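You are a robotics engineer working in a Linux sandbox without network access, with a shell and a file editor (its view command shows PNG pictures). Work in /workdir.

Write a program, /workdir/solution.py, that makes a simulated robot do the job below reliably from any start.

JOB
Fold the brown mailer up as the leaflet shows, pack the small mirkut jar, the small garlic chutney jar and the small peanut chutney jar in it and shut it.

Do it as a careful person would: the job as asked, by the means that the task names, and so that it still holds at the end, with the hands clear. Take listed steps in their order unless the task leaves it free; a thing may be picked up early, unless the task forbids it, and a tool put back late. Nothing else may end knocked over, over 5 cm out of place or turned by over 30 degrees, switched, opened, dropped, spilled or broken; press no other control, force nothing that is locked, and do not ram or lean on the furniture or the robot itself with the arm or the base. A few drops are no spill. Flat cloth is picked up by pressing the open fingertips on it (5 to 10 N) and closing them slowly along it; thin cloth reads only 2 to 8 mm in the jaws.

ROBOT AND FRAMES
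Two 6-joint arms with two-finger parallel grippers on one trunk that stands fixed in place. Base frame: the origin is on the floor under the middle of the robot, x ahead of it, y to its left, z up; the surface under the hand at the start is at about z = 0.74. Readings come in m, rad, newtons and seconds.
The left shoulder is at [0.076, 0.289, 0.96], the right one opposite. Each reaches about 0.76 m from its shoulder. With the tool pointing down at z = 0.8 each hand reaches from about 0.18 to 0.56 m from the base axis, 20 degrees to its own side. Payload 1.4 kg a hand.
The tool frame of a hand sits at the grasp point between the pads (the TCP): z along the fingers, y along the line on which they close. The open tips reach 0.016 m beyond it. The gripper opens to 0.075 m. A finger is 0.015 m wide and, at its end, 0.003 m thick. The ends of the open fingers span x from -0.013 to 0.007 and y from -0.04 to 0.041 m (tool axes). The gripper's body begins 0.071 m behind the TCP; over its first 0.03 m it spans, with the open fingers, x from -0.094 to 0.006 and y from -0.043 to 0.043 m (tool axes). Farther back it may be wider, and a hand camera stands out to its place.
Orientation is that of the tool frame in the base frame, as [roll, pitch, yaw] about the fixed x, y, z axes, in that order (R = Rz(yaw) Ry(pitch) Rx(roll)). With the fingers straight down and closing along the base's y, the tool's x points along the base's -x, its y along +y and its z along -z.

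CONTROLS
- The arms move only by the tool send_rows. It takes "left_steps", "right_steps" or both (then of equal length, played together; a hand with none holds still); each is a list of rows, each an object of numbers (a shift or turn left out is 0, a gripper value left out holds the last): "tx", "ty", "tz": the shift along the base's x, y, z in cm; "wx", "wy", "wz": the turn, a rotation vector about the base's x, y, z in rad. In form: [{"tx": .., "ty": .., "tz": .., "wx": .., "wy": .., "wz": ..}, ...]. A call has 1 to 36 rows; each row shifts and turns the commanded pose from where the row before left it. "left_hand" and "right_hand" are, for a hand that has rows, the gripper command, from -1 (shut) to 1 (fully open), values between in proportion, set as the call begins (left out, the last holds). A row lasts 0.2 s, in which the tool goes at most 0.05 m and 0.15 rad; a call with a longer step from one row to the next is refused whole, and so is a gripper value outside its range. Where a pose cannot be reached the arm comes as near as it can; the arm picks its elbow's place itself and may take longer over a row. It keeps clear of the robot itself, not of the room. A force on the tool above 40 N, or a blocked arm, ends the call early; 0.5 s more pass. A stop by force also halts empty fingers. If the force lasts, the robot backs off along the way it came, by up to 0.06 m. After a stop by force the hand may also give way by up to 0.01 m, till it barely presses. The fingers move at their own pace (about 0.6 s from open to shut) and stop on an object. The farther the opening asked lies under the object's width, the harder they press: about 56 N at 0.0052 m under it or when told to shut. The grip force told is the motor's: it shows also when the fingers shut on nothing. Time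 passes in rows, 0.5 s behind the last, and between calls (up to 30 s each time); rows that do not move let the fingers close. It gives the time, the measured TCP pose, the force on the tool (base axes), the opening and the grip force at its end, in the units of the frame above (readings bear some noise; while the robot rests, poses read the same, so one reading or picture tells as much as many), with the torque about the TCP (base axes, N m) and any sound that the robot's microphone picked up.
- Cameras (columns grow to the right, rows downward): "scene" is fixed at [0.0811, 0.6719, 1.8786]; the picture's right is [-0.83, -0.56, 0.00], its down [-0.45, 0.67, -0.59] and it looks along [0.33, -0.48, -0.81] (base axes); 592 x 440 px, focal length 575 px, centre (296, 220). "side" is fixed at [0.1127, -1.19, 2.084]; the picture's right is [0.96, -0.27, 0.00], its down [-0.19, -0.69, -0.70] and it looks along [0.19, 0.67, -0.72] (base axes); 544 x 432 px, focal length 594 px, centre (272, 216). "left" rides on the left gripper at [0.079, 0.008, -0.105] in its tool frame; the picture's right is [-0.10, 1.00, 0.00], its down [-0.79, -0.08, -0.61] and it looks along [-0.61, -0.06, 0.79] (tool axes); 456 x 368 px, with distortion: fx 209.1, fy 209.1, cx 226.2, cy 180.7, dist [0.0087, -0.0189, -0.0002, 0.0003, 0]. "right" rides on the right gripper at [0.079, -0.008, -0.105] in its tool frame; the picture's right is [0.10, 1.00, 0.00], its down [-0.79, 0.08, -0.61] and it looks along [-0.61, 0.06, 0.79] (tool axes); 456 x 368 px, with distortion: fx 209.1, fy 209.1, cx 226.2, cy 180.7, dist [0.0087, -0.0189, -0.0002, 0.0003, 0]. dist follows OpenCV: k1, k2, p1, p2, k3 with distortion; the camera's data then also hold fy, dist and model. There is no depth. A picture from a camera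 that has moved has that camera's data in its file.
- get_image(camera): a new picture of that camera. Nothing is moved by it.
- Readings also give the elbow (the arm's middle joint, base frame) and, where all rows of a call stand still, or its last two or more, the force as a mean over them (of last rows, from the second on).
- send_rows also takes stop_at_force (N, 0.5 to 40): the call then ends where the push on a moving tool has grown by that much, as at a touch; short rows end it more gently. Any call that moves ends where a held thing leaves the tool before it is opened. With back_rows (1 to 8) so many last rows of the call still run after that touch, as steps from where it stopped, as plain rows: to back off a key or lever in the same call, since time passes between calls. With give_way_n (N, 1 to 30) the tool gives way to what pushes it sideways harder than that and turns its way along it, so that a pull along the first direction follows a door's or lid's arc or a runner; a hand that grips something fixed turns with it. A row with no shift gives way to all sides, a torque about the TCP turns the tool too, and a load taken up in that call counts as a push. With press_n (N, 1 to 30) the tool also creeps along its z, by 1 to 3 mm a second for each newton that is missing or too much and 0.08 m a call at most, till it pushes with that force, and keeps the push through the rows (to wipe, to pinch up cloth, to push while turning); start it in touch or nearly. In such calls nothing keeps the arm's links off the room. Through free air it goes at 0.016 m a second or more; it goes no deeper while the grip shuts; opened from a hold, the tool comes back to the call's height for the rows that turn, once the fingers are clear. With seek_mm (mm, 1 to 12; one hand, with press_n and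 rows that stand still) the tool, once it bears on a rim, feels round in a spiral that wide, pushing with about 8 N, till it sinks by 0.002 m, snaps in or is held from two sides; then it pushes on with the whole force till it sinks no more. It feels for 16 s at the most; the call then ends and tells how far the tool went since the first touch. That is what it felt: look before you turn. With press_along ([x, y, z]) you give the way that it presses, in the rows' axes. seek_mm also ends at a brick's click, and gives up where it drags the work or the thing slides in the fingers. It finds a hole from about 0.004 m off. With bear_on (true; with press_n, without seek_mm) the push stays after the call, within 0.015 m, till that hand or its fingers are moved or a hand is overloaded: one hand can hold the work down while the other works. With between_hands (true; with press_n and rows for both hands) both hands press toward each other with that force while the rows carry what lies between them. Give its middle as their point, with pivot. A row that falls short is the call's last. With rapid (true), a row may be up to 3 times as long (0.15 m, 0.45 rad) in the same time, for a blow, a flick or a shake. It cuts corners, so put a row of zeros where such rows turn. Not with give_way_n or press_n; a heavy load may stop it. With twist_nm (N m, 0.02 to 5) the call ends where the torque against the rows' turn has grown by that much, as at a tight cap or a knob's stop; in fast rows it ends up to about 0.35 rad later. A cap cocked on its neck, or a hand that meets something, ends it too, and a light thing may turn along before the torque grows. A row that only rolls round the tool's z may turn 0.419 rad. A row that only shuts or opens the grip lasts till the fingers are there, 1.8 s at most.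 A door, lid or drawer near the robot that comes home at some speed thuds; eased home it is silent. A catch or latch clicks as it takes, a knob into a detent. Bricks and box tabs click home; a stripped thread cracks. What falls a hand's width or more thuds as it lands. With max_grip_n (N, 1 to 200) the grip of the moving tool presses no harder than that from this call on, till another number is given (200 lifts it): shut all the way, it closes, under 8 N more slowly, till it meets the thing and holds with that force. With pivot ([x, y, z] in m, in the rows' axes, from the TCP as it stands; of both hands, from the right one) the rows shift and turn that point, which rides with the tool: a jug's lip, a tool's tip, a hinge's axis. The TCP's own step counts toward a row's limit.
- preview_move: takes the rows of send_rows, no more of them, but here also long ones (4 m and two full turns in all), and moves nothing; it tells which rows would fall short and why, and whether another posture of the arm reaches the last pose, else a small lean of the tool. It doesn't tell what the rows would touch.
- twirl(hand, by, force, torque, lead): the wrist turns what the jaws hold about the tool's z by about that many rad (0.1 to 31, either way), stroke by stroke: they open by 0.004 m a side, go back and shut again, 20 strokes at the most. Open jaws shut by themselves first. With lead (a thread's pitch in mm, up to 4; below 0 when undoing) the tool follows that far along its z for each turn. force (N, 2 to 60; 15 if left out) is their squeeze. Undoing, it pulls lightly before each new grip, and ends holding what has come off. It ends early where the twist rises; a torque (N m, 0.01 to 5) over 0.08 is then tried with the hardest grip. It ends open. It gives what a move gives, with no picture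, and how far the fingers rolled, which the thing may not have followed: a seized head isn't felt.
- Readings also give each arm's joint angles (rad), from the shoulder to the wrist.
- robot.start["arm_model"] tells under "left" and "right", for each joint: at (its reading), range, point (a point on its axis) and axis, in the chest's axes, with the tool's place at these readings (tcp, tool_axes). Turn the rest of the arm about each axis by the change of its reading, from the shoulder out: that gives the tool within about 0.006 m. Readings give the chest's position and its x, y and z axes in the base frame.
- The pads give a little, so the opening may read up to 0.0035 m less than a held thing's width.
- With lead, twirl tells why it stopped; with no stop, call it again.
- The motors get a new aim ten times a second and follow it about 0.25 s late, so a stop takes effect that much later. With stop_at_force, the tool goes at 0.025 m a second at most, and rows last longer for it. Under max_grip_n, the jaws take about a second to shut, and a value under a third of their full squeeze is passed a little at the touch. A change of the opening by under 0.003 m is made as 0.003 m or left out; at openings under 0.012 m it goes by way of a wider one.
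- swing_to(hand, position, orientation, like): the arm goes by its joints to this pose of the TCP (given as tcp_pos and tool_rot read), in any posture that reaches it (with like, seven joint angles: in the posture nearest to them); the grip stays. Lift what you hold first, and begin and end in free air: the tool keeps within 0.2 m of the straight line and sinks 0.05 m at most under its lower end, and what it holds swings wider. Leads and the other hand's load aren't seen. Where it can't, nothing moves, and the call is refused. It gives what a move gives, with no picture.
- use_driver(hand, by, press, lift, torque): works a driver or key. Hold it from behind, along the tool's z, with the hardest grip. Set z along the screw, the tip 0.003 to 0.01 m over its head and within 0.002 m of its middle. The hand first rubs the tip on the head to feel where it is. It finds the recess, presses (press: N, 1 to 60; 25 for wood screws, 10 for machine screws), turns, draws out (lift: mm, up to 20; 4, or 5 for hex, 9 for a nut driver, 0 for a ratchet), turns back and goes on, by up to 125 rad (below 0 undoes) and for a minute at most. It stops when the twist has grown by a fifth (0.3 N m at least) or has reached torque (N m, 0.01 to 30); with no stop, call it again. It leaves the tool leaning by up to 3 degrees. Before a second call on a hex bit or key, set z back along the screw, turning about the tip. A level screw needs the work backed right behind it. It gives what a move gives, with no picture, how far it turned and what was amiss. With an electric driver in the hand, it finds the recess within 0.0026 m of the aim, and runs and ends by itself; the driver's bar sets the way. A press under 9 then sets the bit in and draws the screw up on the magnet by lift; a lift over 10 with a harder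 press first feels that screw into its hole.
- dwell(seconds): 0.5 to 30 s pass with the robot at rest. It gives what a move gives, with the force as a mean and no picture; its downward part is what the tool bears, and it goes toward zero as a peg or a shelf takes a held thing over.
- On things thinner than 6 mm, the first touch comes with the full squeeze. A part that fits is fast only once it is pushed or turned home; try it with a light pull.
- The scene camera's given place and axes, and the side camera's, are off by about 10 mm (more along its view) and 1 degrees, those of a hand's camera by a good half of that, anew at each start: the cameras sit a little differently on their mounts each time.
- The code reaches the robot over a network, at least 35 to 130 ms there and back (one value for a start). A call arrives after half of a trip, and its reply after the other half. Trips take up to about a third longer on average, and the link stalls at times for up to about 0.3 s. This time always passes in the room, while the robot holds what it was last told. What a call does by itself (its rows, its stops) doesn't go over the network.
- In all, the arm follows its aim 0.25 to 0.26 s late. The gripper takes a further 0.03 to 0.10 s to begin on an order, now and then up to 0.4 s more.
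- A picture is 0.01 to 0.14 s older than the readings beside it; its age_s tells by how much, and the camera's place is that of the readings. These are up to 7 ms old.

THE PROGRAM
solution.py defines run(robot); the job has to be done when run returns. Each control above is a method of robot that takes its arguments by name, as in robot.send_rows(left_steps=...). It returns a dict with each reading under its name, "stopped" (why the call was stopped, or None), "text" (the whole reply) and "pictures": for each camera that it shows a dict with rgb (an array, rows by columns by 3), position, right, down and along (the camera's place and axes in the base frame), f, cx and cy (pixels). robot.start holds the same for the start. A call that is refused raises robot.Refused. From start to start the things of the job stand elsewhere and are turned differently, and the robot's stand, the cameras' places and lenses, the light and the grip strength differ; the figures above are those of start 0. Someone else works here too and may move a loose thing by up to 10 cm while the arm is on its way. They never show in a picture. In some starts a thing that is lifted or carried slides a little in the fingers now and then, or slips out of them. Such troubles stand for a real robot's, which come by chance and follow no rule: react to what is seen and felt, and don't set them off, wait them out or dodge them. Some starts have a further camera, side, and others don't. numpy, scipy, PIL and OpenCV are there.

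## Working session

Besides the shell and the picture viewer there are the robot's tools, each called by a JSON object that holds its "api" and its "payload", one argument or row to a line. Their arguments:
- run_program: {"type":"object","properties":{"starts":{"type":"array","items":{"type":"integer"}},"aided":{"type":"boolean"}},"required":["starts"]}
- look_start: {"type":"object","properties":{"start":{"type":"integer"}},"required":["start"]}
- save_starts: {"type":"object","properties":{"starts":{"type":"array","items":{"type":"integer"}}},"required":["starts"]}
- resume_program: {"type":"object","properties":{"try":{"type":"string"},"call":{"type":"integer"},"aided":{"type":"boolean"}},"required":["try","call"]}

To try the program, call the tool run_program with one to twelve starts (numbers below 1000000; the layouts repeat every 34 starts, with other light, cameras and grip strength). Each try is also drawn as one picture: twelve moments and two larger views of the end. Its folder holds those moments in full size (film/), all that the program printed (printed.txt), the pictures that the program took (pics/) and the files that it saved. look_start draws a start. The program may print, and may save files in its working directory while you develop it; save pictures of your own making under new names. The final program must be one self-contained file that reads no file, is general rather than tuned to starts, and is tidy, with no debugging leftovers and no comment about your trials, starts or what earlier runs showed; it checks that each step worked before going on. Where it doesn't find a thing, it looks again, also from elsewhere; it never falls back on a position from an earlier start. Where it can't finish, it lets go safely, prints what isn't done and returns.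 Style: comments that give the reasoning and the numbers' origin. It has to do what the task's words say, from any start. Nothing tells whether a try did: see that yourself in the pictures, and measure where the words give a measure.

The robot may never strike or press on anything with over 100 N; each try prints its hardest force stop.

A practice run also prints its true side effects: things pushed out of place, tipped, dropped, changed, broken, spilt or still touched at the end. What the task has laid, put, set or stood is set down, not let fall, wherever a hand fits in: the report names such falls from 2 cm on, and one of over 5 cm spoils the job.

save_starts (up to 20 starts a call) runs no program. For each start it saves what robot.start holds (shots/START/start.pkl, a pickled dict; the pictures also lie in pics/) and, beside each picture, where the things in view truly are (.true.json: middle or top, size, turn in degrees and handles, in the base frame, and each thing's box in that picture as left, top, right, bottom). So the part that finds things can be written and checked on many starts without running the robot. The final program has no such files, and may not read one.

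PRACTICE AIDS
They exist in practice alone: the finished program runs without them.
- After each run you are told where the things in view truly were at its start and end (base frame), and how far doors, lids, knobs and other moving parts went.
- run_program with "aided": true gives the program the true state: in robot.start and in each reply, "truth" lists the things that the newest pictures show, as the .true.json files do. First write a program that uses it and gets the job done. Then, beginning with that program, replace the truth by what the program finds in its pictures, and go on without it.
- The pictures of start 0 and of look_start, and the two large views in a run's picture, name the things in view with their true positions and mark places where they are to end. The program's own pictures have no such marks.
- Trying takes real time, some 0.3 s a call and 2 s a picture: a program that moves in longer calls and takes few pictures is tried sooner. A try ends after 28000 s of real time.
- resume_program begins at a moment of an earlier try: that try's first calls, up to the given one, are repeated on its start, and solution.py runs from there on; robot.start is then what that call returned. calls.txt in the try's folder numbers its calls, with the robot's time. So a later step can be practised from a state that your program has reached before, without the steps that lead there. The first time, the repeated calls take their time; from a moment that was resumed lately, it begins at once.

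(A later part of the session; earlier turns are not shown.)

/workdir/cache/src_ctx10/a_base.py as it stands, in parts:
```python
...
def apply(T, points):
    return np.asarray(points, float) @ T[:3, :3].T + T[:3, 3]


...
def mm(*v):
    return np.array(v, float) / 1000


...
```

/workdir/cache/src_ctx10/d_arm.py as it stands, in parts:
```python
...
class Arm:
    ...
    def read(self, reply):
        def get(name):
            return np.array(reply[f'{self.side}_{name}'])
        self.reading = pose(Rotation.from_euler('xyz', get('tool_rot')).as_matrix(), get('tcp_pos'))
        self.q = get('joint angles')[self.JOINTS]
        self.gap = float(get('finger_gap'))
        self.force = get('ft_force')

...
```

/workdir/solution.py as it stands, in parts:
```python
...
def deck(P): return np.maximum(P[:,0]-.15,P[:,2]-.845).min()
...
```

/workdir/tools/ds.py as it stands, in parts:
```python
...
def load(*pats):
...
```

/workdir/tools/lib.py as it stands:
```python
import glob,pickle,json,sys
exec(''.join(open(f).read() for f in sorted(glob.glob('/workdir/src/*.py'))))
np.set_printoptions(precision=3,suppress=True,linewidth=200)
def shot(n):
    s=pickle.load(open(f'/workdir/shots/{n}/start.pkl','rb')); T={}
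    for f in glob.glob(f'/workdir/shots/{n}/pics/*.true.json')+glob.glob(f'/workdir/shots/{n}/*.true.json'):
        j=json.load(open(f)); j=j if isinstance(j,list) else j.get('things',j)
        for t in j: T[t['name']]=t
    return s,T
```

```bash
cd /workdir && cat tools/dbg.py; cat tools/lg.py
```

```text
# ---------------------------------------------------------------- DEV ONLY
import pickle, os, time
np.set_printoptions(precision=1,suppress=True,linewidth=200)
SH={'front wall':'F','back wall':'B','right front ear':'rfe','left front ear':'lfe','right back ear':'rbe','left back ear':'lbe','right outer wall':'rO','right wall top':'rT','right inner wall':'rI','left outer wall':'lO','left wall top':'lT','left inner wall':'lI','lid':'L','right lid wing':'rW','left lid wing':'lW','tuck flap':'T'}
LONG={'F':'front','B':'back','rfe':'right front ear','lfe':'left front ear','rbe':'right back ear','lbe':'left back ear','rO':'right outer','rT':'right rim','rI':'right inner','lO':'left outer','lT':'left rim','lI':'left inner','L':'lid','rW':'right wing','lW':'left wing','T':'tuck'}
class G: n=0; gauge=np.eye(4); ang={}; seen={}
_take=Rig.take
def take(self,reply):
    _take(self,reply)
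    for t in reply.get('truth',[]): G.seen[t['name']]=t
    extra={k:v for k,v in reply.items() if not any(k.endswith(e) for e in ('stopped','so far','text','_pos','_rot','force','moment','_gap','angles','elbow','z of','position','axes','truth','pictures','arm_model')) and k!='t'}
    if extra: print('   extra',extra)
    if reply.get('stopped'): print('   STOP',reply['stopped'])
Rig.take=take
def truth(rig): return {t['name']:t for t in rig.reply.get('truth',[])}
def true_box(rig):
    m=truth(rig).get('brown mailer') or G.seen['brown mailer']; return G.gauge@on_table(*m['centre'][:2],m['yaw']+90)
def true_angles(rig): return {LONG[v]:G.seen['brown mailer '+k]['now'] for k,v in SH.items() if 'brown mailer '+k in G.seen}
def say(rig,tag='',*arms,box=None):
    T=truth(rig); o=f"[{rig.reply['t']:.0f}] {tag}: "
    if 'brown mailer' in T: m=T['brown mailer']; o+=f"({m['centre'][0]*1e3:.0f},{m['centre'][1]*1e3:.0f},{m['centre'][2]*1e3-741:.0f}) y{m['yaw']+90:.0f} t{m['tilt']} "
    o+=' '.join(f"{v}{'=' if 'brown mailer '+k in T else '~'}{G.seen['brown mailer '+k]['now']:.0f}" for k,v in SH.items() if 'brown mailer '+k in G.seen and abs(G.seen['brown mailer '+k]['now'])>1.5 and v not in getattr(G,'hide',()))
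    for a in arms:
        b=true_box(rig) if box is None else box; e=offset(a.aim,a.tool); Rb=b[:3,:3]
        o+=f"\n    {a.side[0]} tip{apply(inverse(b)@a.tool,[0,0,TIP])*1e3} lag{a.lag@Rb*1e3}{np.degrees(e[3:]@Rb).round()} E{a.effort@Rb} g{a.gap*1e3:.1f}"
    print(o)
def snap(rig,tag,cams=('scene','side','left','right'),box=None):
    out={};Ts={}
    for c in cams:
        if c not in rig.fixed and c not in rig.arms: continue
        r=rig.robot.get_image(camera=c); out[c]=r['pictures'][c]; Ts[c]=rig.fixed[c] if c in rig.fixed else rig.arms[c].tool@rig.arms[c].mount
        if 'truth' in r:
            rig.reply['truth']=r['truth']
            for t in r['truth']: G.seen[t['name']]=t
    d=dict(pics=out,Ts=Ts,last={k:v for k,v in rig.reply.items() if k!='pictures'},tools={s:(a.tool,a.gap) for s,a in rig.arms.items()},gauge=G.gauge,ang=true_angles(rig))
    if box is not None: d['centre']=box[:3,3]+[0,0,.04]; d['box']=box
    elif G.seen: d['box']=true_box(rig)
    pickle.dump(d,open(f'snap_{G.n:02d}_{tag.replace(" ","_")}.pkl','wb')); G.n+=1
def startno(): return os.getcwd().split('start')[-1].split('_')[0]
def begin(robot):
    robot=Counted(robot); rig=Rig(robot); rig.take(robot.start); G.rig=rig
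    for t in robot.start.get('truth',[]): G.seen[t['name']]=t
    return rig
def regauge(rig,box):
    G.gauge=np.eye(4); G.gauge=box@inverse(true_box(rig)); print('gauge',offset(box,inverse(G.gauge)@box)*[1e3,1e3,1e3,57,57,57])
    for a in rig.arms.values(): print(' ',a.side,len(a.sightings),np.degrees(a.errors[:6]),a.errors[6:9]*1e3,np.degrees(a.errors[9:]))
def err(A,B): e=offset(A,B); return np.r_[e[:2]*1e3,(np.degrees(e[5])+90)%180-90]
_cal=Arm.calibrate
def _cal2(self):
    self.worst=_cal(self); return self.worst
Arm.calibrate=_cal2

_cf=Arm.command_for
def command_for(self,T,q):
    o=_cf(self,T,q); G.miss=max(getattr(G,'miss',0),o[2]); return o
Arm.command_for=command_for
_mv=Rig.move
def move(self,*a,**k):
    G.miss=0; o=_mv(self,*a,**k)
    if G.miss>0.002: print(f'   MISS {G.miss*1e3:.0f} mm')
    return o
Rig.move=move


# ---- collision cloud of a hand (tool frame) and arm
from scipy.spatial import cKDTree, ConvexHull
def _hull(P,step=.006):
    P=np.array(P,float)/1e3; out=[]
    for s in ConvexHull(P).simplices:
        a,b,c=P[s]; n=int(max(np.linalg.norm(b-a),np.linalg.norm(c-a),np.linalg.norm(c-b))/step)+1
        out+=[a+(b-a)*i/n+(c-a)*j/n for i in range(n+1) for j in range(n+1-i)]
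    return np.unique(np.round(np.array(out)/.002),axis=0)*.002
_F=_hull([(x,y,z) for x0,x1,t,z in((-6,7,2.7,16),(-25,7,7.4,-11),(-41,7,17,-34),(-55,7,21,-46),(-94,7,23,-64)) for x in(x0,x1) for y in(0,t)])
_c=[(np.cos(a),np.sin(a)) for a in np.arange(0,6.28,.524)]
_B=np.vstack([_hull([(x,y,z) for x in(-94,6) for y in(-45,45) for z in(-68,-101)]),_hull([(-44+34*c,34*s,z) for c,s in _c for z in(-101,-200)]),
   _hull([(x,y,z) for x in(72,98) for y in(-20,20) for z in(-97,-124)]),_hull([(x,y,z) for x in(0,80) for y in(-6,6) for z in(-110,-124)])])
def cloud(arm,T,gap,q=None):
    P=apply(T,np.vstack([_B,_F+[0,gap/2,0],(_F+[0,gap/2,0])*[1,-1,1]]))
    if q is not None:
        _,pv,ax=arm.chain(q); j4=apply(T,mm(-44,0,-166)); ex=[]
        for a,b,r in((pv[2],pv[3],.035),(pv[3],j4,.042)):
            u=unit(np.cross(b-a,[.3,.5,.8])); v=np.cross(unit(b-a),u)
            ex+=[a+(b-a)*t+r*(c*u+s*v) for t in np.linspace(-.1,1.1,16) for c,s in _c]
        out=-np.cross(ax[3],unit(j4-pv[3])); v=np.cross(out,ax[3])
        ex+=[j4+out*t+r*(c*ax[3]+s*v) for t,r in((.03,.038),(.045,.038),(.06,.038),(.075,.038),(.088,.038),(.1,.034),(.103,.018)) for c,s in _c]
        P=np.vstack([P,ex])
    return P
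def deck(P): return np.maximum(P[:,0]-.15,P[:,2]-.845).min()
def clear(A,B): return cKDTree(A).query(B,distance_upper_bound=.2)[0].min()
_play=Rig.play
def play(self,plans,gaps,options):
    t0=time.process_time(); n=len(next(iter(plans.values()))); worst=(1,0); low=dk=1
    if getattr(G,'check',True):
      for i in sorted(set(list(range(n-1,0,-4)))):
        C=[]
        for a in (self.left,self.right):
            c,q=plans[a][i] if a in plans else (a.command,a.command_q); C.append(cloud(a,c,gaps.get(a,a.gap),q))
            T=a.true(c,q); T[2,3]+=max(0,TABLE-apply(T,[0,0,TIP])[2]); low=min(low,apply(T,_B)[:,2].min()-TABLE)
        dk=min(dk,deck(C[0]),deck(C[1]))
        d,j=cKDTree(C[0][::3]).query(C[1][::3],distance_upper_bound=.2); k=d.argmin()
        if d[k]<worst[0]: worst=(d[k],i,*[apply(inverse((plans[a][i] if a in plans else (a.command,))[0]),P)*1e3 for a,P in((self.left,C[0][::3][j[k]]),(self.right,C[1][::3][k]))])
      if worst[0]<.008: print(f'   CLOSE hands {worst[0]*1e3:.0f} mm at row {worst[1]}/{n} l{worst[2].round()} r{worst[3].round()}')
      if dk<.01: print(f'   DECK {dk*1e3:.0f} mm')
      if low<.012: print(f'   LOW body {low*1e3:.0f} mm')
    o=_play(self,plans,gaps,options)
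    G.log=getattr(G,'log',[])+[(a.side,a.command_q,a.q,a.force,np.array(self.reply[a.side+'_moment'])) for a in plans]; pickle.dump(G.log,open('log.pkl','wb'))
    return o
Rig.play=play

# ---- checkpoints: mark(job,'name') saves; resume('RUN','name') restores when run through resume_program
class Counted:
    def __init__(s,r,n=0): s._r=r; G.calls=n; s.start=r.start; s.Refused=r.Refused
    def __getattr__(s,k):
        f=getattr(s._r,k)
        def g(*a,**kw): G.calls+=1; return f(*a,**kw)
        return g
def mark(rig,name,*state):
    d={k:v for k,v in vars(rig).items() if k not in('robot','arms','left','right')}
    pickle.dump((d,{s:vars(a) for s,a in rig.arms.items()},state,G.calls,G.gauge,G.seen),open(f'mark_{name}.pkl','wb')); print(f'== {name} call {G.calls}')
def restore(robot,run,name):
    import glob
    d,arms,state,n,G.gauge,G.seen=pickle.load(open(glob.glob(f'/workdir/runs/{run}*/mark_{name}.pkl')[0],'rb'))
    rig=Rig.__new__(Rig); vars(rig).update(d); rig.arms={s:Arm.__new__(Arm) for s in arms}
    for s in arms: vars(rig.arms[s]).update(arms[s])
    for a in rig.arms.values(): a.load=getattr(a,'load',np.zeros(3)); a.lead=getattr(a,'lead',np.zeros(6)); a.limits[2,0]=.35
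    rig.left,rig.right=rig.arms.values(); rig.robot=Counted(robot,n)
    if 'truth' in robot.start: rig.reply['truth']=robot.start['truth']
    return (rig,*state)
up=lambda T,z: pose(p=z*Z/1e3)@T
cs=lambda a:(np.cos(np.radians(a)),np.sin(np.radians(a)))

AB={'bottom':'t'}|{v:k for k,v in LONG.items()}
_ff=fit_folds
def fit_folds(views,box,angles,expected):
    box,A=_ff(views,box,angles,expected); rig=G.rig
    if G.seen:
        TA=true_angles(rig); m=G.seen['brown mailer']; TA['bottom']=m['tilt']; tb=true_box(rig); e=err(box,tb@pose(p=mm(-56.5*(1-cs(m['tilt'])[0]),0,0)))
        pickle.dump(dict(pics=dict(G.pics),Ts=dict(zip(('left','right'),[v.T for v in views])),last={},tilt=m['tilt'],ang=TA,box=tb,expected=expected),open(f"snap_{G.n:02d}_{getattr(G,'tag','loc').replace(' ','_')}.pkl",'wb')); G.n+=1
        G.last=getattr(G,'last',{}); ch=' '.join(f"{AB[k]}{v:.0f}"+(f">{A[k]:.0f}" if abs(A[k]-v)>4.5 else '') for k,v in TA.items() if abs(v-G.last.get(k,0))>3.5 or abs(A[k]-v)>4.5 or k in expected); G.last=TA
        print(f"LOC [{rig.reply['t']:.0f}] {getattr(G,'tag','')}: ({tb[0,3]*1e3:.0f},{tb[1,3]*1e3:.0f},{yaw_of(tb):.0f})"+(f" ERR{e}" if abs(e).max()>3 else ''),ch)
    else: print(f"LOC [{rig.reply['t']:.0f}] {getattr(G,'tag','')}: ({box[0,3]*1e3:.0f},{box[1,3]*1e3:.0f},{yaw_of(box):.0f})",{k:round(float(A[k])) for k in expected})
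    return box,A
Job.note=lambda self,tag,*arms: say(self.rig,tag,*arms,box=self.box)
def jmark(job,name): mark(job.rig,name,{k:(vars(v) if k=='table' else v) for k,v in vars(job).items() if k not in('rig','views')})
def jrestore(robot,run,name):
    rig,d=restore(robot,run,name); job=Job.__new__(Job); vars(job).update(d); job.rig=G.rig=rig; job.expected={}
    if 'table' in d: job.table=Table.__new__(Table); vars(job.table).update(d['table'])
    return job
def ang(rig,*k): a=true_angles(rig); return ' '.join(f"{n}={a[LONG[n]]:.1f}" for n in k if LONG[n] in a)

def _nj(self,name,seen):
    if f'small {name} jar' in G.seen: print('   jar err',(seen-apply(G.gauge,np.array(G.seen[f'small {name} jar']['centre'])+[0,0,.022]))*1e3)
Job.note_jar=_nj
_jc=Job.calibrate
def _jc2(self):
    o=_jc(self); print('cal',[(len(a.sightings),round(float(a.worst)*1e3,1)) for a in self.rig.arms.values()]); regauge(self.rig,self.box); G.views=o; return o
Job.calibrate=_jc2
_ft,_fm=fit_tray,fit_mailer
def fit_tray(views,T):
    T=_ft(views,T); print('   tray',T[:2,3]*1e3,round(yaw_of(T)),'err',err(T,true_tray())); return T
def fit_mailer(views,T,A):
    T=_fm(views,T,A); print('   mailer',T[:2,3]*1e3,round(yaw_of(T)),'err',err(T,true_box(G.rig))); return T
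_look=Rig.look
def look(self,camera):
    picture=self.robot.get_image(camera=camera)
    if 'truth' in picture:
        self.reply['truth']=picture['truth']
        for t in picture['truth']: G.seen[t['name']]=t
    picture=picture['pictures'][camera]; G.pics=getattr(G,'pics',{})|{camera:picture}
    v=View(picture,self.fixed[camera] if camera in self.fixed else self.arms[camera].tool@self.arms[camera].mount)
    G.looks=getattr(G,'looks',0)+1; pickle.dump((picture,v.T,dict(G.seen),G.gauge),open(f'look_{G.looks:03d}_{camera}.pkl','wb')); return v
Rig.look=look
_ens=Job.ensure
def ensure(self,what,*a,**k):
    jmark(self,what.replace(' ','_')); return _ens(self,what,*a,**k)
Job.ensure=ensure
def whole(job,parts=('make_room','fold_up','pack','close_up','tidy')):
    import traceback
    try:
        for p in parts:
            getattr(job,p)()
            if p=='make_room': cv2.imwrite('free.png',(job.table.free*255).astype('u1').T[::-1,::-1])
            if p in('pack','close_up'): jars(job); G.hide=TRAY
        print('DONE')
    except Exception as e:
        traceback.print_exc(file=open('tb.txt','w')); print('FAILED',repr(e),traceback.extract_tb(e.__traceback__)[-1][1:3])
    print('\n'*1900)
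def jars(job):
    b=inverse(true_box(job.rig))@G.gauge
    print('   jars',[(apply(b,t['centre'])*1e3,t.get('tilt')) for k,t in G.seen.items() if k.endswith(' jar') and 'small' in k])

TRAY='F B rfe lfe rbe lbe rO rT rI lO lT lI'.split()
def sync(rig):
    "after a replay: provoke a stop so that command = measured pose"
    for k in range(6):
        r=rig.robot.send_rows(left_steps=[{'tz':.4}]*3,right_steps=[{'tz':.4,'tx':.1}]*3,stop_at_force=.5); rig.take(r)
        if r['stopped']: break
    for a in rig.arms.values(): a.resync()
def note(tag,*arms):
    if hasattr(G,'rig'): say(G.rig,tag,*arms)
def true_tray():
    J=np.array([G.seen[f'small {k} jar']['centre'] for k in('mirkut','garlic chutney','peanut chutney')]); c=J.mean(0); d=J[np.argmax(np.linalg.norm(J-c,axis=1))]-c
    return G.gauge@on_table(*c[:2],np.degrees(np.arctan2(d[1],d[0])))
"lg.py RUN [from [to]] : short log; with from/to (regex) the full log between"
import sys,glob,re
for d in sorted(glob.glob(f'/workdir/runs/{sys.argv[1]}*')):
    L=[l.rstrip() for l in open(d+'/printed.txt') if l.strip()]; print('#####',d.split('/')[-1])
    if len(sys.argv)>2:
        i=next((k for k,l in enumerate(L) if re.search(sys.argv[2],l)),None)
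        if i is None: continue
        j=next((k for k,l in enumerate(L) if k>i and len(sys.argv)>3 and re.search(sys.argv[3],l)),len(L)-1); o=''
        for l in L[i:j+1]:
            if l.startswith('   extra') and 'stopped in' in l: continue
            l=re.sub(r'\s+',' ',l).replace('[ ','[').replace('; the commanded pose is now the measured one','').replace(' t0','')
            l=re.sub(r'(lag\[[^]]*\])\[[^]]*\]',r'\1',l); l=re.sub(r'-?\d+\.\d*',lambda m:m.group(0) if l[m.start()-1]=='g' else f'{float(m.group(0)):.0f}',l) if ' tip[' in l else l
            o+=('' if l.startswith((' l tip',' r tip')) else '\n')+l
        print(o); continue
    o=[]
    for l in L:
        l=re.sub(r'\s+',' ',l).replace('[ ','[').strip()
        if l.startswith('LOC'): l=re.sub(r'LOC \[(\d+)\] (\w*)[^:]*:',lambda m:f"\n{m[1]} {m[2].replace('fold_','')}",l); o.append(l)
        elif l.startswith('STOP'): o.append('<left>' if 'left the tool' in l else '<'+l[16:].split(';')[0][:70]+'>')
        elif l.startswith('extra') and 'out of reach' in l: o.append('<'+l[8:13]+l[l.index('(row'):][:60]+'>')
        elif l.startswith('extra') and 'heard' in l: o.append('<'+l.split("'heard': ")[1][:-1]+'>')
        elif l.startswith(('tray','mailer','jar err')):
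            e=[abs(float(x)) for x in re.findall(r'-?\d+\.?\d*',l[l.index('err'):])]; o.append(l[0]+('' if max(e)<5 else l[l.index('err')+3:].replace(' ','',1) if max(e)<60 else '?'))
        elif l.startswith(('FAILED','DONE','cal ','jars','NOT','Not')): o.append(l.replace('array','')[:150])
        elif l.startswith(('DECK','CLOSE','LOW','MISS')) and (not o or o[-1][:3]!=l[:3]): o.append(' '.join(l.split()[:3]).replace(' mm',''))
    print(' '.join(o))
```

```bash
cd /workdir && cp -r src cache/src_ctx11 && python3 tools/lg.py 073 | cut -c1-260
```

```text
##### 073_start35
cal [(6, 2.1), (6, 2.0)] t t[6. 1.3 -0. ] t[5.1 2.4 0.6] m m m m m m cal [(6, 2.3), (6, 4.0)] 
202  (395,116,3) 
242 raise_front (415,113,-0) ERR[5.2 1.5 -0.2] F48>54 B19 t19 
273 set_front (415,113,-0) F88 B19 rfe-15 lfe-15 t19 MISS 4 LOW body 11 MISS 8 
322 raise_back (377,120,11) B82 rbe-1 lbe-1 t0 
325 raise_back (377,120,11) B82 rbe-1 lbe-1 t0 
359 back_ear (377,120,11) B68 rbe81 
392 front_ear (377,118,11) rfe83 
430 back_ear (377,118,11) B69 lbe84 
464 front_ear (376,120,11) lfe82 
484 nudge_back (373,120,12) B83 m m 
510 recentre (420,118,3) <left> 
604 side (421,117,3) rO52 rT40>57 rI71>53 <row 2 (left hand): the force on the tool passed its limit at 46 N (the> 
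628 side (421,146,2) rO51 rT26>41 rI71>56 <'click, click'> 
698 side (423,144,3) F88 B87 rfe90>84 rbe90>80 rO90 rT87>98 rI92 <'click, click'> 
755 side (424,145,2) lfe90>84 lbe90 lO90 lT88>94 lI92 j MISS 9 
792 mirkut (424,145,2) j 
826 garlic (423,145,2) j 
858 peanut (423,145,2) jars [(([2.2, 41.9, 25. ]), 0), (([-0.3, -5. , 25. ]), 0), (([2.2, -53.2, 25. ]), 0)] 
893 tuck (432,148,1) L2 T72 m m 
921 recentre (418,125,4) <left (row 6: the arm would meet the robot's body; short by 0.011 > <left (row 1: the arm would meet the robot's body; short by 0.02 m> 
940 wing (373,139,12) rW-1 T57>-18 
943 wing (373,139,12) rW-1 T57>-9 m m m m m m m m m m 
1072 recentre (417,152,27) T57>-9 <left (row 9: the arm would meet the robot's body; short by 0.005 > DECK 9 
1082 wing (417,152,27) rW-1 T57>-92 FAILED Unfinished('fold_wing right wing') (1793, 'ensure')
##### 073_start37
cal [(6, 1.4), (6, 1.5)] t[5.3 2.6 0.8] t t[12.1 -3.5 0. ] t[12.1 -3.5 0.5] t[16.1 -3.9 0.8] t[17.1 -3.9 0.8] t[17.8 -3.9 0.8] t[16.8 -3.9 0.3] t[16.1 -3.9 0.3] m m cal [(6, 1.6), (6, 2.1)] 
238  (389,125,4) 
279 raise_front (413,122,2) ERR[6.4 0.4 0.2] F48 B20 t20 
310 set_front (414,119,2) F88 B20 rfe-14 lfe-14 t21 
356 raise_back (401,121,5) F80>90 B88 rbe-12 lbe-12 t0 
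395 back_ear (402,121,6) F80>90 B71 rbe84 
429 front_ear (401,118,5) F88 rfe84 
468 back_ear (401,119,6) B74 lbe85 
502 front_ear (400,120,6) lfe82 
524 nudge_back (399,120,6) B88 m[1. -37.9 1. ] m m m[1.6 -41.7 1.8] m 
566 recentre (418,119,2) <row 13 (right hand): the arm was blocked (hand on something outside)> 
616 side (374,142,-10) B74 rO51 rT50>18 rI9>45 
620 side (374,142,-10) rO51 rT50>20 rI9>44 m m 
651 recentre (417,125,3) rO40 rT50>16 rI9>46 <left> <left> <'click, click'> 
713 side (421,128,3) B87 rfe90>85 rbe90>85 rO90 rT84>96 rI95>90 
806 side (426,131,0) B91 rT84>90 rI95>90 lO0 lT4 lI8>3 <'click, click'> 
861 side (427,132,0) lfe90>79 lbe90>84 rT84>90 rI95>90 lO90 lT89>100 lI90 j MISS 4 
895 mirkut (427,132,0) rT84>90 rI95>90 j 
927 garlic (427,132,0) rT84>90 rI95>90 j 
959 peanut (429,131,1) rT84>90 rI95>90 jars [(([1.9, 54. , 25. ]), 0), (([1.2, 7. , 25. ]), 0), (([3.5, -42.1, 25. ]), 0)] 
993 tuck (432,133,2) rT84>90 rI95>90 L3 T76 
1037 wing (425,134,0) rT84>90 rI95>90 rW96 
1078 wing (425,133,0) rT83>90 rI96>90 lW57 
1121 wing (424,133,0) rT82>90 rI98>90 lW98 
1160 shut (425,134,0) rT82>90 rI98>90 L88 T91 jars [(([0.9, 54. , 25. ]), 0), (([0.1, 7. , 25. ]), 0), (([3.2, -44.1, 25. ]), 0)] t? t? MISS 3 DONE
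##### 073_start44
cal [(6, 2.6), (6, 2.7)] t t t m m m m m m[-5.6 6.7 -2.4] m[-5.6 8.7 -2.3] m[-7. 8.7 -3.2] m[-5. 7.2 -1.6] m[-6.5 8.8 -2.2] cal [(6, 2.7), (6, 4.7)] 
235  (406,116,3) 
276 raise_front (429,116,2) ERR[3.4 0.4 -0.5] F47 B20 t20 
306 set_front (430,115,2) F88>93 B20 rfe-13 lfe-13 t20 MISS 5 LOW body 6 MISS 10 
352 raise_back (417,117,5) B87 rbe-11 lbe-11 t0 
391 back_ear (418,117,5) B74 rbe80 
424 front_ear (417,115,5) rfe83 
463 back_ear (417,115,5) B72 lbe85 
497 front_ear (416,116,5) lfe83 
518 nudge_back (414,116,6) B88 <row 1 (right hand): the force on the tool passed its limit at 41 N (th> 
588 side (370,96,3) B82 rO52 rT36>52 rI72>55 
592 side (370,96,3) rO52 rT36>55 rI72>54 m[-0.8 8.2 -0.6] m[0.2 11.8 -0.5] 
620 recentre (415,112,3) B77 rT36>55 rI72>54 <row 1 (left hand): the force on the tool passed its limit at 43 N (the> 
644 side (414,119,5) B86 rbe86 rO52 rT27>48 rI72>52 <'click, click', 'stopped in row 1 (right hand)': 'the force on the tool passed its limit at 40 N (the readings are from after the stop); the commanded pose is now the measured one'> <row 1 (right hand): the 
717 side (415,119,6) rfe90>84 rbe90>84 rO90 rT86>115 rI93>70 <'click, click'> 
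773 side (416,120,6) lfe90 lbe90 lO90 lT88>98 lI92>86 j[-10.8 0.9 0. ] 
807 mirkut (412,119,6) j[-8.8 -0.3 0. ] 
840 garlic (408,117,5) j[-5.5 -3. 0. ] 
872 peanut (407,116,4) jars [(([-2.2, 43.4, 25. ]), 0), (([-2.5, -5.8, 25. ]), 0), (([-3.8, -54.9, 25. ]), 0)] <right(row 1: joint 4 at its end (1 is at the shoulder); short by > MISS 14 
900 tuck (413,119,4) L-1>4 T44>4 FAILED Unfinished('fold_tuck tuck') (1793, 'ensure')
##### 073_start47
cal [(6, 1.4), (6, 2.6)] t t[5.3 1.3 1.7] t[-5. 2.3 1.5] m m m m cal [(6, 2.0), (6, 3.1)] 
177  (358,119,4) DECK 4 <right(row 9: the arm would meet the robot's body; short by 0.018 > <left (row 5: the arm would meet the robot's body; short by 0.017 > FAILED Blocked('a hand was stopped: out of reach') (897, 'play')
```

```bash
cd /workdir && ls runs | tail -3; grep -v '^\s*$' runs/074*/printed.txt | cut -c1-420 | tail -12; grep -h 'out of reach' runs/073*/printed.txt | cut -c1-420 | head -8; cat tools/dryall.py
```

```text
073_start44
073_start47
074_start0
left hand would fall short: row 21, 22, 23, 24, 25, 26, 27, 28, 29, 30, 31 (row 21: the arm would meet the robot's body; short by 0.004 m and 0.0 rad; no clear posture reaches the last pose from here)
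[-80.7   0.1  -0.6  -0.2  -0.3  -0.3] None {'left hand out of reach, approached as far as the arm can': "row 9 (row 9: the arm would meet the robot's body; short by 0.007 m and 0.0 rad)"}
[16.5  0.1 -1.3 -0.1 -0.2  0.2] None {}
[16.6  0.6 -1.7 -0.1 -0.2  0.2] None {}
[17.   0.4 -1.2 -0.1 -0.3  0.3] None {}
   extra {'left hand out of reach, approached as far as the arm can': "row 6 (row 6: the arm would meet the robot's body; short by 0.011 m and 0.035 rad)"}
BLOCKED a hand was stopped: out of reach
   extra {'left hand out of reach, approached as far as the arm can': "row 1 (row 1: the arm would meet the robot's body; short by 0.02 m and 0.017 rad)"}
   extra {'left hand out of reach, approached as far as the arm can': "row 9 (row 9: the arm would meet the robot's body; short by 0.005 m and 0.087 rad)"}
BLOCKED a hand was stopped: out of reach
   extra {'right hand out of reach, approached as far as the arm can': 'row 1 (row 1: joint 4 at its end (1 is at the shoulder); short by 0.017 m and 0.052 rad)'}
BLOCKED a hand was stopped: out of reach
   extra {'right hand out of reach, approached as far as the arm can': "row 9 (row 9: the arm would meet the robot's body; short by 0.018 m and 0.07 rad)"}
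"dry run of all steps home to home; checks swings against the card"
exec(open('/workdir/tools/dry.py').read())
import sys
_sw=Rig.swing
def swing(self,goals,*a,**k):
    q0={arm:arm.command_q for arm in goals}; g0={arm:arm.gap for arm in goals}; o=_sw(self,goals,*a,**k); job=G.job
    if job is None: return o
    fr=fold(job.angles); W={n:apply(job.box@fr[n],F) for n,F in FILL.items()}; best={}
    for arm in goals:
        for t in np.linspace(0,1,13):
            q=q0[arm]+(arm.command_q-q0[arm])*t; tr=cKDTree(cloud(arm,arm.chain(q)[0],max(arm.gap,g0[arm] if t<.3 else 0),q))
            for n,P in W.items():
                d=tr.query(P,distance_upper_bound=.02)[0].min()
                if d<1: best[arm.side[0]+'-'+ABBR[n]]=min(best.get(arm.side[0]+'-'+ABBR[n],(1e9,)),(round(d*1e3),round(t,1)))
    if best: print('   SWING',G.tag,{k:(int(a),float(b)) for k,(a,b) in best.items()})
    return o
Rig.swing=swing
def dryall(x,y,yaw,only=None):
    G.job=None; G.dry=1; job=dry(x,y,yaw); G.job=job; rig=job.rig; l,r=rig.left,rig.right; job.angles=dict.fromkeys(PANELS,0); G.tag='start'; job.go_home()
    job.find_jar=lambda n:np.array([.45,-.27,.788]); rig_=job.rig; rig_.look=lambda c:None; rig_.robot.held=.003; globals()['fit_jar']=lambda v,n,t:t
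    for tag,f,A in (('raise front',job.raise_front,dict(F=55,B=20)),('set front',job.set_front,dict(F=85,lfe=-12,rfe=-12)),('raise back',job.raise_back,dict(B=88,L=5,F=72,lbe=-14,rbe=-14)),
      ('rbe',lambda:job.fold_back_ear(r,l),dict(rbe=82,B=75)),('rfe',lambda:job.fold_front_ear(r,l),dict(rfe=82,F=84)),('lbe',lambda:job.fold_back_ear(l,r),dict(lbe=82,B=72)),('lfe',lambda:job.fold_front_ear(l,r),dict(lfe=82)),
      ('nudge',job.nudge_back,dict(B=82)),('rside',lambda:job.fold_side(r,l),dict(rO=90,rT=90,rI=90,F=89,B=88,rfe=90,rbe=90)),('lside',lambda:job.fold_side(l,r),dict(lO=90,lT=90,lI=90,lfe=90,lbe=90)),
      ('jar',lambda:(setattr(rig.robot,'held',.043),job.pack_jar('a',48)),{}),('jar3',lambda:job.pack_jar('a',-48),{}),('tuck',lambda:(setattr(rig.robot,'held',.003),job.fold_tuck()),dict(T=72,L=3)),('rw',lambda:job.fold_wing(r,l),dict(rW=95)),('lw',lambda:job.fold_wing(l,r),dict(lW=95)),('shut',job.shut,dict(L=90,T=90))):
        if only is None or tag in only:
            G.tag=tag; print(tag,end=': ' if 0 else '\n')
            try: f()
            except Unfinished as e: print('   FAIL',e); [a.resync() for a in(l,r)]
        job.angles.update({LONG[k]:v for k,v in A.items()})
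        if only is None or tag in only: G.tag=tag+' home'; job.go_home()
    print('time',rig.reply['t'])
if __name__=='__main__' and len(sys.argv)>3: dryall(*map(float,sys.argv[1:4]),sys.argv[4].split(',') if len(sys.argv)>4 else None)
```

```bash
cd /workdir && cat tools/dry.py; python3 - <<'E'
import pickle,numpy as np
d=pickle.load(open('cache/deck.pkl','rb')); print(type(d),len(d)); print(d[0] if isinstance(d,list) else d.keys())
E
sed -n '/^def run/,$p' solution.py | head -50
```

```text
"kinematic dry run: job=dry(x,y,yaw); then call steps. Reports MISS/CLOSE/DECK/LOW and joint margins"
exec(open('/workdir/tools/off.py').read())
import os; os.makedirs('/tmp/dry',exist_ok=True); os.chdir('/tmp/dry')
class Fake:
    Refused=RuntimeError
    def __init__(s): s.start=FR.start; s.r={k:v for k,v in s.start.items() if k not in('pictures','arm_model')}; s.r['stopped']=None; s.k=Rig(FR); s.margin={}
    def send_rows(s,**kw):
        s.r=dict(s.r); s.r.pop('heard',None)
        for sd,a in s.k.arms.items():
            for st in kw.get(sd+'_steps',[]):
                d=np.array([st[k] for k in('tx','ty','tz','wx','wy','wz')])/[100,100,100,1,1,1]
                assert np.linalg.norm(d[:3])<=.0501 and np.linalg.norm(d[3:])<=.1501,d
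                a.command=nudged(a.command,d); a.command_q,m=a.solve(a.command,a.command_q)
                g=np.minimum(a.command_q-a.limits[:,0],a.limits[:,1]-a.command_q); s.margin[sd]=min(s.margin.get(sd,(9,0)),(g.min(),g.argmin()+1))
            s.r[sd+'_tcp_pos']=a.command[:3,3]; s.r[sd+'_tool_rot']=Rotation.from_matrix(a.command[:3,:3]).as_euler('xyz'); s.r[sd+'_joint angles']=np.insert(a.command_q,2,0)
            if sd+'_hand' in kw: s.r[sd+'_finger_gap']=max(getattr(s,'held',.003),(kw[sd+'_hand']+1)/2*MAX_GAP)
        s.r['t']+=.5+.2*max(len(kw.get(k,[])) for k in('left_steps','right_steps')); return s.r
    def dwell(s,seconds): s.r=dict(s.r,t=s.r['t']+seconds); return s.r
def dry(x,y,yaw=0,quiet=True):
    f=Fake(); rig=Rig(f); job=Job(rig); job.box=on_table(x,y,yaw); job.angles={'front':84,'back':82}
    job.locate=lambda *a,**k:None
    def note(tag,*a):
        o=' '.join(f"{k[0]}:j{j}={np.degrees(m):.0f}" for k,(m,j) in f.margin.items() if m<.1); f.margin={}
        if o or not quiet: print(f'  [{f.r["t"]:.0f}] {tag} {o}')
    job.note=note; rig.swing({a:parked(a) for a in rig.arms.values()}); return job
<class 'list'> 157
('left', array([[-0.599469  ,  0.34634452,  0.72158325,  0.29245467],
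       [ 0.12437875,  0.93088868, -0.34347663,  0.15110566],
       [-0.79067493, -0.11615397, -0.60111681,  0.76738801],
       [ 0.        ,  0.        ,  0.        ,  1.        ]]), array([ 0.61037722,  0.44434973,  3.02863988, -1.25068653,  1.70333212,
        0.2463273 ]), np.float64(-0.012696507829918185), array([0.13730349, 0.18726811, 0.76676343]), array([ 0.098, -0.02 , -0.124]), np.float64(-0.012696507829918185))
def run(robot):
    rig=begin(robot); G.check=False; rng=np.random.default_rng(0); out=[]
    def row(s): return dict(zip(('tx','ty','tz','wx','wy','wz'),(s*[100,100,100,1,1,1]).tolist()))
    for arm in (rig.left,rig.right):
        park(rig); s=sign(arm); rig.swing({arm:hand((.42,s*.1,.86),0,20)}); n=0
        while n<110:
            y=rng.uniform(-.02,.24) if s>0 else rng.uniform(-.1,.2); z=rng.uniform(.72,.86)
            a=(rng.uniform(-35,35)-s*rng.choice([0,0,40]),rng.uniform(0,65),rng.choice([0,0,0,90,-90])+rng.uniform(-15,15),(0,0,TIP),rng.uniform(-25,25))
            Ts=[hand((x,y,z),*a) for x in np.linspace(.46,.22,31)]
            if arm.ease(Ts[0])<.05: continue
            P=[arm.command]+Ts; r=robot.preview_move(**{arm.side+'_steps':[row(offset(b,a_)) for a_,b in zip(P,P[1:])]}); n+=1
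            out.append((arm.side,Ts,r['text']))
    pickle.dump(out,open('probe.pkl','wb')); print(out[0][2][:400])
    park(rig); arm=rig.left; A=hand((.42,.2,.8),0,50); rig.swing({arm:A}); rig.grip({arm:.03}); p0=arm.reading.copy()
    def go(rows):
        r=robot.send_rows(left_steps=rows); arm.read(r); print(offset(arm.reading,p0)*[1e3,1e3,1e3,57,57,57],r['stopped'],{k:v for k,v in r.items() if 'reach' in k})
    go([{'tx':-1}]*10); go([{'tx':1}]*10); go([{'tx':-1}]*10+[{'tx':1}]*10); go([{}]*3)
    print('\n'*1500)
```

```bash
cd /workdir && cat > /tmp/dk.py <<'E'
exec(open('/workdir/tools/off.py').read())
d=pickle.load(open('/workdir/cache/deck.pkl','rb'))
C=np.array([mm(x, s * y, z) for s in (1, -1) for x, y, z in (
    (0, 41, 16), (6, 62, -64), (-94, 62, -64), (6, 45, -101), (-94, 45, -101), (98, 20, -97), (98, 20, -124),
    (-10, 34, -200), (-78, 34, -200), (-10,30,-255),(-78,30,-255))])
rows=[]
for e in d:
    T=e[1]; P=apply(T,C)[:,::2]-[.15,.845]; D=np.where(P.min(1)>0,np.hypot(*P.T),P.max(1)); k=D.argmin(); rows.append((k%11,D[k]*1e3,P[k,0]>P[k,1],P[k].min()>0))
rows=np.array(rows)
for k in range(11):
    for f in (0,1):
        r=rows[(rows[:,0]==k)&(rows[:,2]==f)]
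        if len(r): print(k,C[k]*1e3,'front' if f else 'top',len(r),np.percentile(r[:,1],[0,10,50,90,100]))
E
python3 /tmp/dk.py
```

```text
1 [  6.  62. -64.] top 2 [22.8 22.8 23.1 23.3 23.4]
1 [  6.  62. -64.] front 11 [13.6 14.  16.1 18.9 19.2]
2 [-94.  62. -64.] top 4 [23.5 24.2 26.5 28.2 28.6]
2 [-94.  62. -64.] front 13 [14.9 15.2 16.5 19.1 20.2]
3 [   6.   45. -101.] top 1 [6.5 6.5 6.5 6.5 6.5]
3 [   6.   45. -101.] front 3 [ 9.1 10.1 14.  14.9 15.1]
4 [ -94.   45. -101.] top 1 [10.8 10.8 10.8 10.8 10.8]
4 [ -94.   45. -101.] front 5 [ 1.5  2.8  6.  12.3 13.7]
5 [ 98.  20. -97.] top 7 [-0.6  1.3  7.4 16.8 17.2]
5 [ 98.  20. -97.] front 10 [ 4.5  4.8  8.7 16.1 18.9]
6 [  98.   20. -124.] top 3 [ 8.  10.3 19.9 21.1 21.4]
6 [  98.   20. -124.] front 86 [-24.8 -11.4  12.   17.5  22.1]
7 [ -10.   34. -200.] front 3 [-2.8 -1.7  2.5 14.  16.9]
8 [ -78.   34. -200.] top 2 [20.9 21.9 26.2 30.5 31.6]
9 [ -10.   30. -255.] top 1 [21.4 21.4 21.4 21.4 21.4]
9 [ -10.   30. -255.] front 1 [-4.7 -4.7 -4.7 -4.7 -4.7]
10 [ -78.   30. -255.] top 3 [-25.8 -19.9   3.8   8.5   9.7]
10 [ -78.   30. -255.] front 1 [12. 12. 12. 12. 12.]
```

```bash
cd /workdir && python3 tools/lg.py 073_start44 '== peanut' | cut -c1-230 | head -30; python3 tools/lg.py 073_start37 '== peanut' 'handed over' | cut -c1-230 | head -30
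```

```text
##### 073_start44

== peanut_chutney call 468
 jar err [-5.5 -3. 0. ]
[851] at jar: (412,122,0) y6 F=89 B=89 rfe~90 lfe=90 rbe~90 lbe=90 rO~90 rT~86 rI~93 lO=90 lT=88 lI=92 r tip[162 -365 32] lag[-5 -1 -10] E[1 1 1 ] g70.0
[856] lifted: (412,122,0) y6 F=89 B=89 rfe~90 lfe=90 rbe~90 lbe=90 rO~90 rT~86 rI~93 lO=90 lT=88 lI=92 r tip[152 -367 106] lag[4 0 2] E[1 1 4] g42.5
[866] down: (412,122,0) y6 F=89 B=89 rfe=90 lfe~90 rbe=90 lbe~90 rO=90 rT=86 rI=93 lO~90 lT=88 lI=92 r tip[4 -48 30] lag[-4 -0 -10] E[1 1 -0] g42.5
LOC [872] peanut chutney: (407,116,4)
 jars [(array([-2.2, 43.4, 25. ]), 0), (array([-2.5, -5.8, 25. ]), 0), (array([-3.8, -54.9, 25. ]), 0)]
== fold_tuck_tuck call 490
[883] tuck gripped: (412,120,0) y7 T=5 r tip[58 -49 218] lag[-2 -1 -8] E[2 2 1] g2.0
[886] twisted: (417,125,0) y5 L=9 T=78 r tip[6 -50 181] lag[3 -4 -36] E[5 3 -2] g2.0
[889] taken: (417,125,0) y5 L=9 T=78 l tip[36 45 183] lag[-4 3 -13] E[2 -0 -1] g63.0 r tip[6 -51 180] lag[3 -4 -35] E[5 3 -2] g2.0
 extra {'right hand out of reach, approached as far as the arm can': 'row 1 (row 1: joint 4 at its end (1 is at the shoulder); short by 0.017 m and 0.052 rad)'}
BLOCKED a hand was stopped: out of reach
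 MISS 14 mm
LOC [900] fold_tuck tuck: (413,119,4) L-1>4 T44>4
FAILED Unfinished('fold_tuck tuck') (1793, 'ensure')
##### 073_start37

== peanut_chutney call 517
 jar err [-1.2 1.6 0. ]
[938] at jar: (421,133,0) y1 F=89 B~90 rfe~90 lfe=90 rbe~90 lbe=90 rO~90 rT~84 rI~95 lO=90 lT=89 lI=90 r tip[153 -461 23] lag[-1 1 -1] E[0 0 -0] g69.9
[943] lifted: (421,133,0) y1 F=89 B~90 rfe~90 lfe=90 rbe~90 lbe=90 rO~90 rT~84 rI~95 lO=90 lT=89 lI=90 r tip[152 -459 106] lag[-0 -0 0] E[-0 0 2] g42.9
[953] down: (421,133,0) y1 F=89 B=90 rfe=90 lfe~90 rbe=90 lbe~90 rO=90 rT=84 rI=95 lO~90 lT=89 lI=90 L=-2 r tip[16 -35 45] lag[-16 -13 -25] E[-0 0 -4] g42.9
 extra {'the right forearm leant on something, up to 4 N': ''}
LOC [959] peanut chutney: (429,131,1) rT84>90 rI95>90
 jars [(array([1.9, 54. , 25. ]), 0), (array([1.2, 7. , 25. ]), 0), (array([3.5, -42.1, 25. ]), 0)]
== fold_tuck_tuck call 538
[968] tuck gripped: (423,132,0) y3 r tip[56 -50 209] lag[0 0 1] E[0 1 -0] g2.2
[972] twisted: (425,134,0) y3 L=8 T=78 r tip[12 -50 182] lag[-3 -5 -38] E[0 1 -4] g2.2
[974] taken: (425,134,0) y3 L=8 T=78 l tip[38 45 185] lag[-5 2 -16] E[2 -0 -2] g62.9 r tip[12 -50 181] lag[-2 -5 -37] E[1 1 -4] g2.2
[978] handed over: (425,134,0) y3 L=10 T=76
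```

```bash
cd /workdir && ls runs/073_start37 | grep -v -E '^(look|snap|mark)_' ; grep -h -E ' down: ' -A1 runs/07[13]*/printed.txt | grep -E 'g4[0-9]' | sed -E 's/ +/ /g' | cut -c1-120; grep -c 'leant' runs/073*/printed.txt; grep -h -B2 leant runs/073*/printed.txt | sed -E 's/ +/ /g' | cut -c1-110 | head -40
```

```text
calls.txt
film
film.png
free.png
log.pkl
pics
printed.txt
solution.py
 r tip[ 1.9 50.1 31.1] lag[ -1.8 -2.1 -11.2][-1. 1. -0.] E[ 0.5 0.8 -0.1] g42.4
 r tip[ 0.2 -2.3 21.4] lag[-0.1 2.3 -1.5][ 0. -0. -0.] E[0.4 0.4 0.2] g42.6
 r tip[ -1.5 -50.7 18.1] lag[1.6 2.7 1.8][ 0. -0. -0.] E[ 0.8 0.8 -0.2] g43.2
 r tip[ 3.7 49.3 27.9] lag[-3.9 -1.7 -8. ][-0. 2. -0.] E[0.4 0.1 0.3] g42.4
 r tip[ 3.4 0.9 27.6] lag[-3.3 -0.9 -7.6][-0. 2. -1.] E[0.1 0. 1.4] g42.4
 r tip[ 2.3 -51.2 23.6] lag[-2.2 3.2 -3.7][ 1. 2. -0.] E[0. 0.2 1.6] g42.6
 r tip[ 0.9 49.9 23.4] lag[-0.7 -1.9 -3.5][-1. 1. -1.] E[ 0.3 0.5 -0.2] g42.4
 r tip[-0.5 -1.5 22.1] lag[ 0.6 1.5 -2.2][-0. 1. -1.] E[ 0.5 0.8 -0.6] g42.4
 r tip[ 16.4 -35.1 44.6] lag[-16.3 -12.9 -24.7][-3. 4. -1.] E[-0.2 0.3 -3.6] g42.9
 r tip[ 5.6 47.6 26.9] lag[-5.5 0.4 -7. ][ 1. 4. -1.] E[1.5 1. 0. ] g42.5
 r tip[ 5.2 -0.4 28.2] lag[-5. 0.4 -8.3][ 1. 4. -1.] E[1.2 1.1 0.1] g42.5
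 r tip[ 4.2 -48. 29.5] lag[-4. -0. -9.6][ 1. 3. -1.] E[ 1.3 1.4 -0.4] g42.5
runs/073_start35/printed.txt:0
runs/073_start37/printed.txt:2
runs/073_start44/printed.txt:0
runs/073_start47/printed.txt:0
LOC [356] raise_back back: (401,121,5) F80>90 B88 rbe-12 lbe-12 t0
== fold_back_ear_right_back_ear call 212
 extra {'the left forearm leant on something, up to 8 N': ''}
--
[953] down: (421,133,0) y1 t0 F=89 B=90 rfe=90 lfe~90 rbe=90 lbe~90 rO=90 rT=84 rI=95 lO~90 lT=89 lI=90 L=-2
 r tip[ 16.4 -35.1 44.6] lag[-16.3 -12.9 -24.7][-3. 4. -1.] E[-0.2 0.3 -3.6] g42.9
 extra {'the right forearm leant on something, up to 4 N': ''}
```

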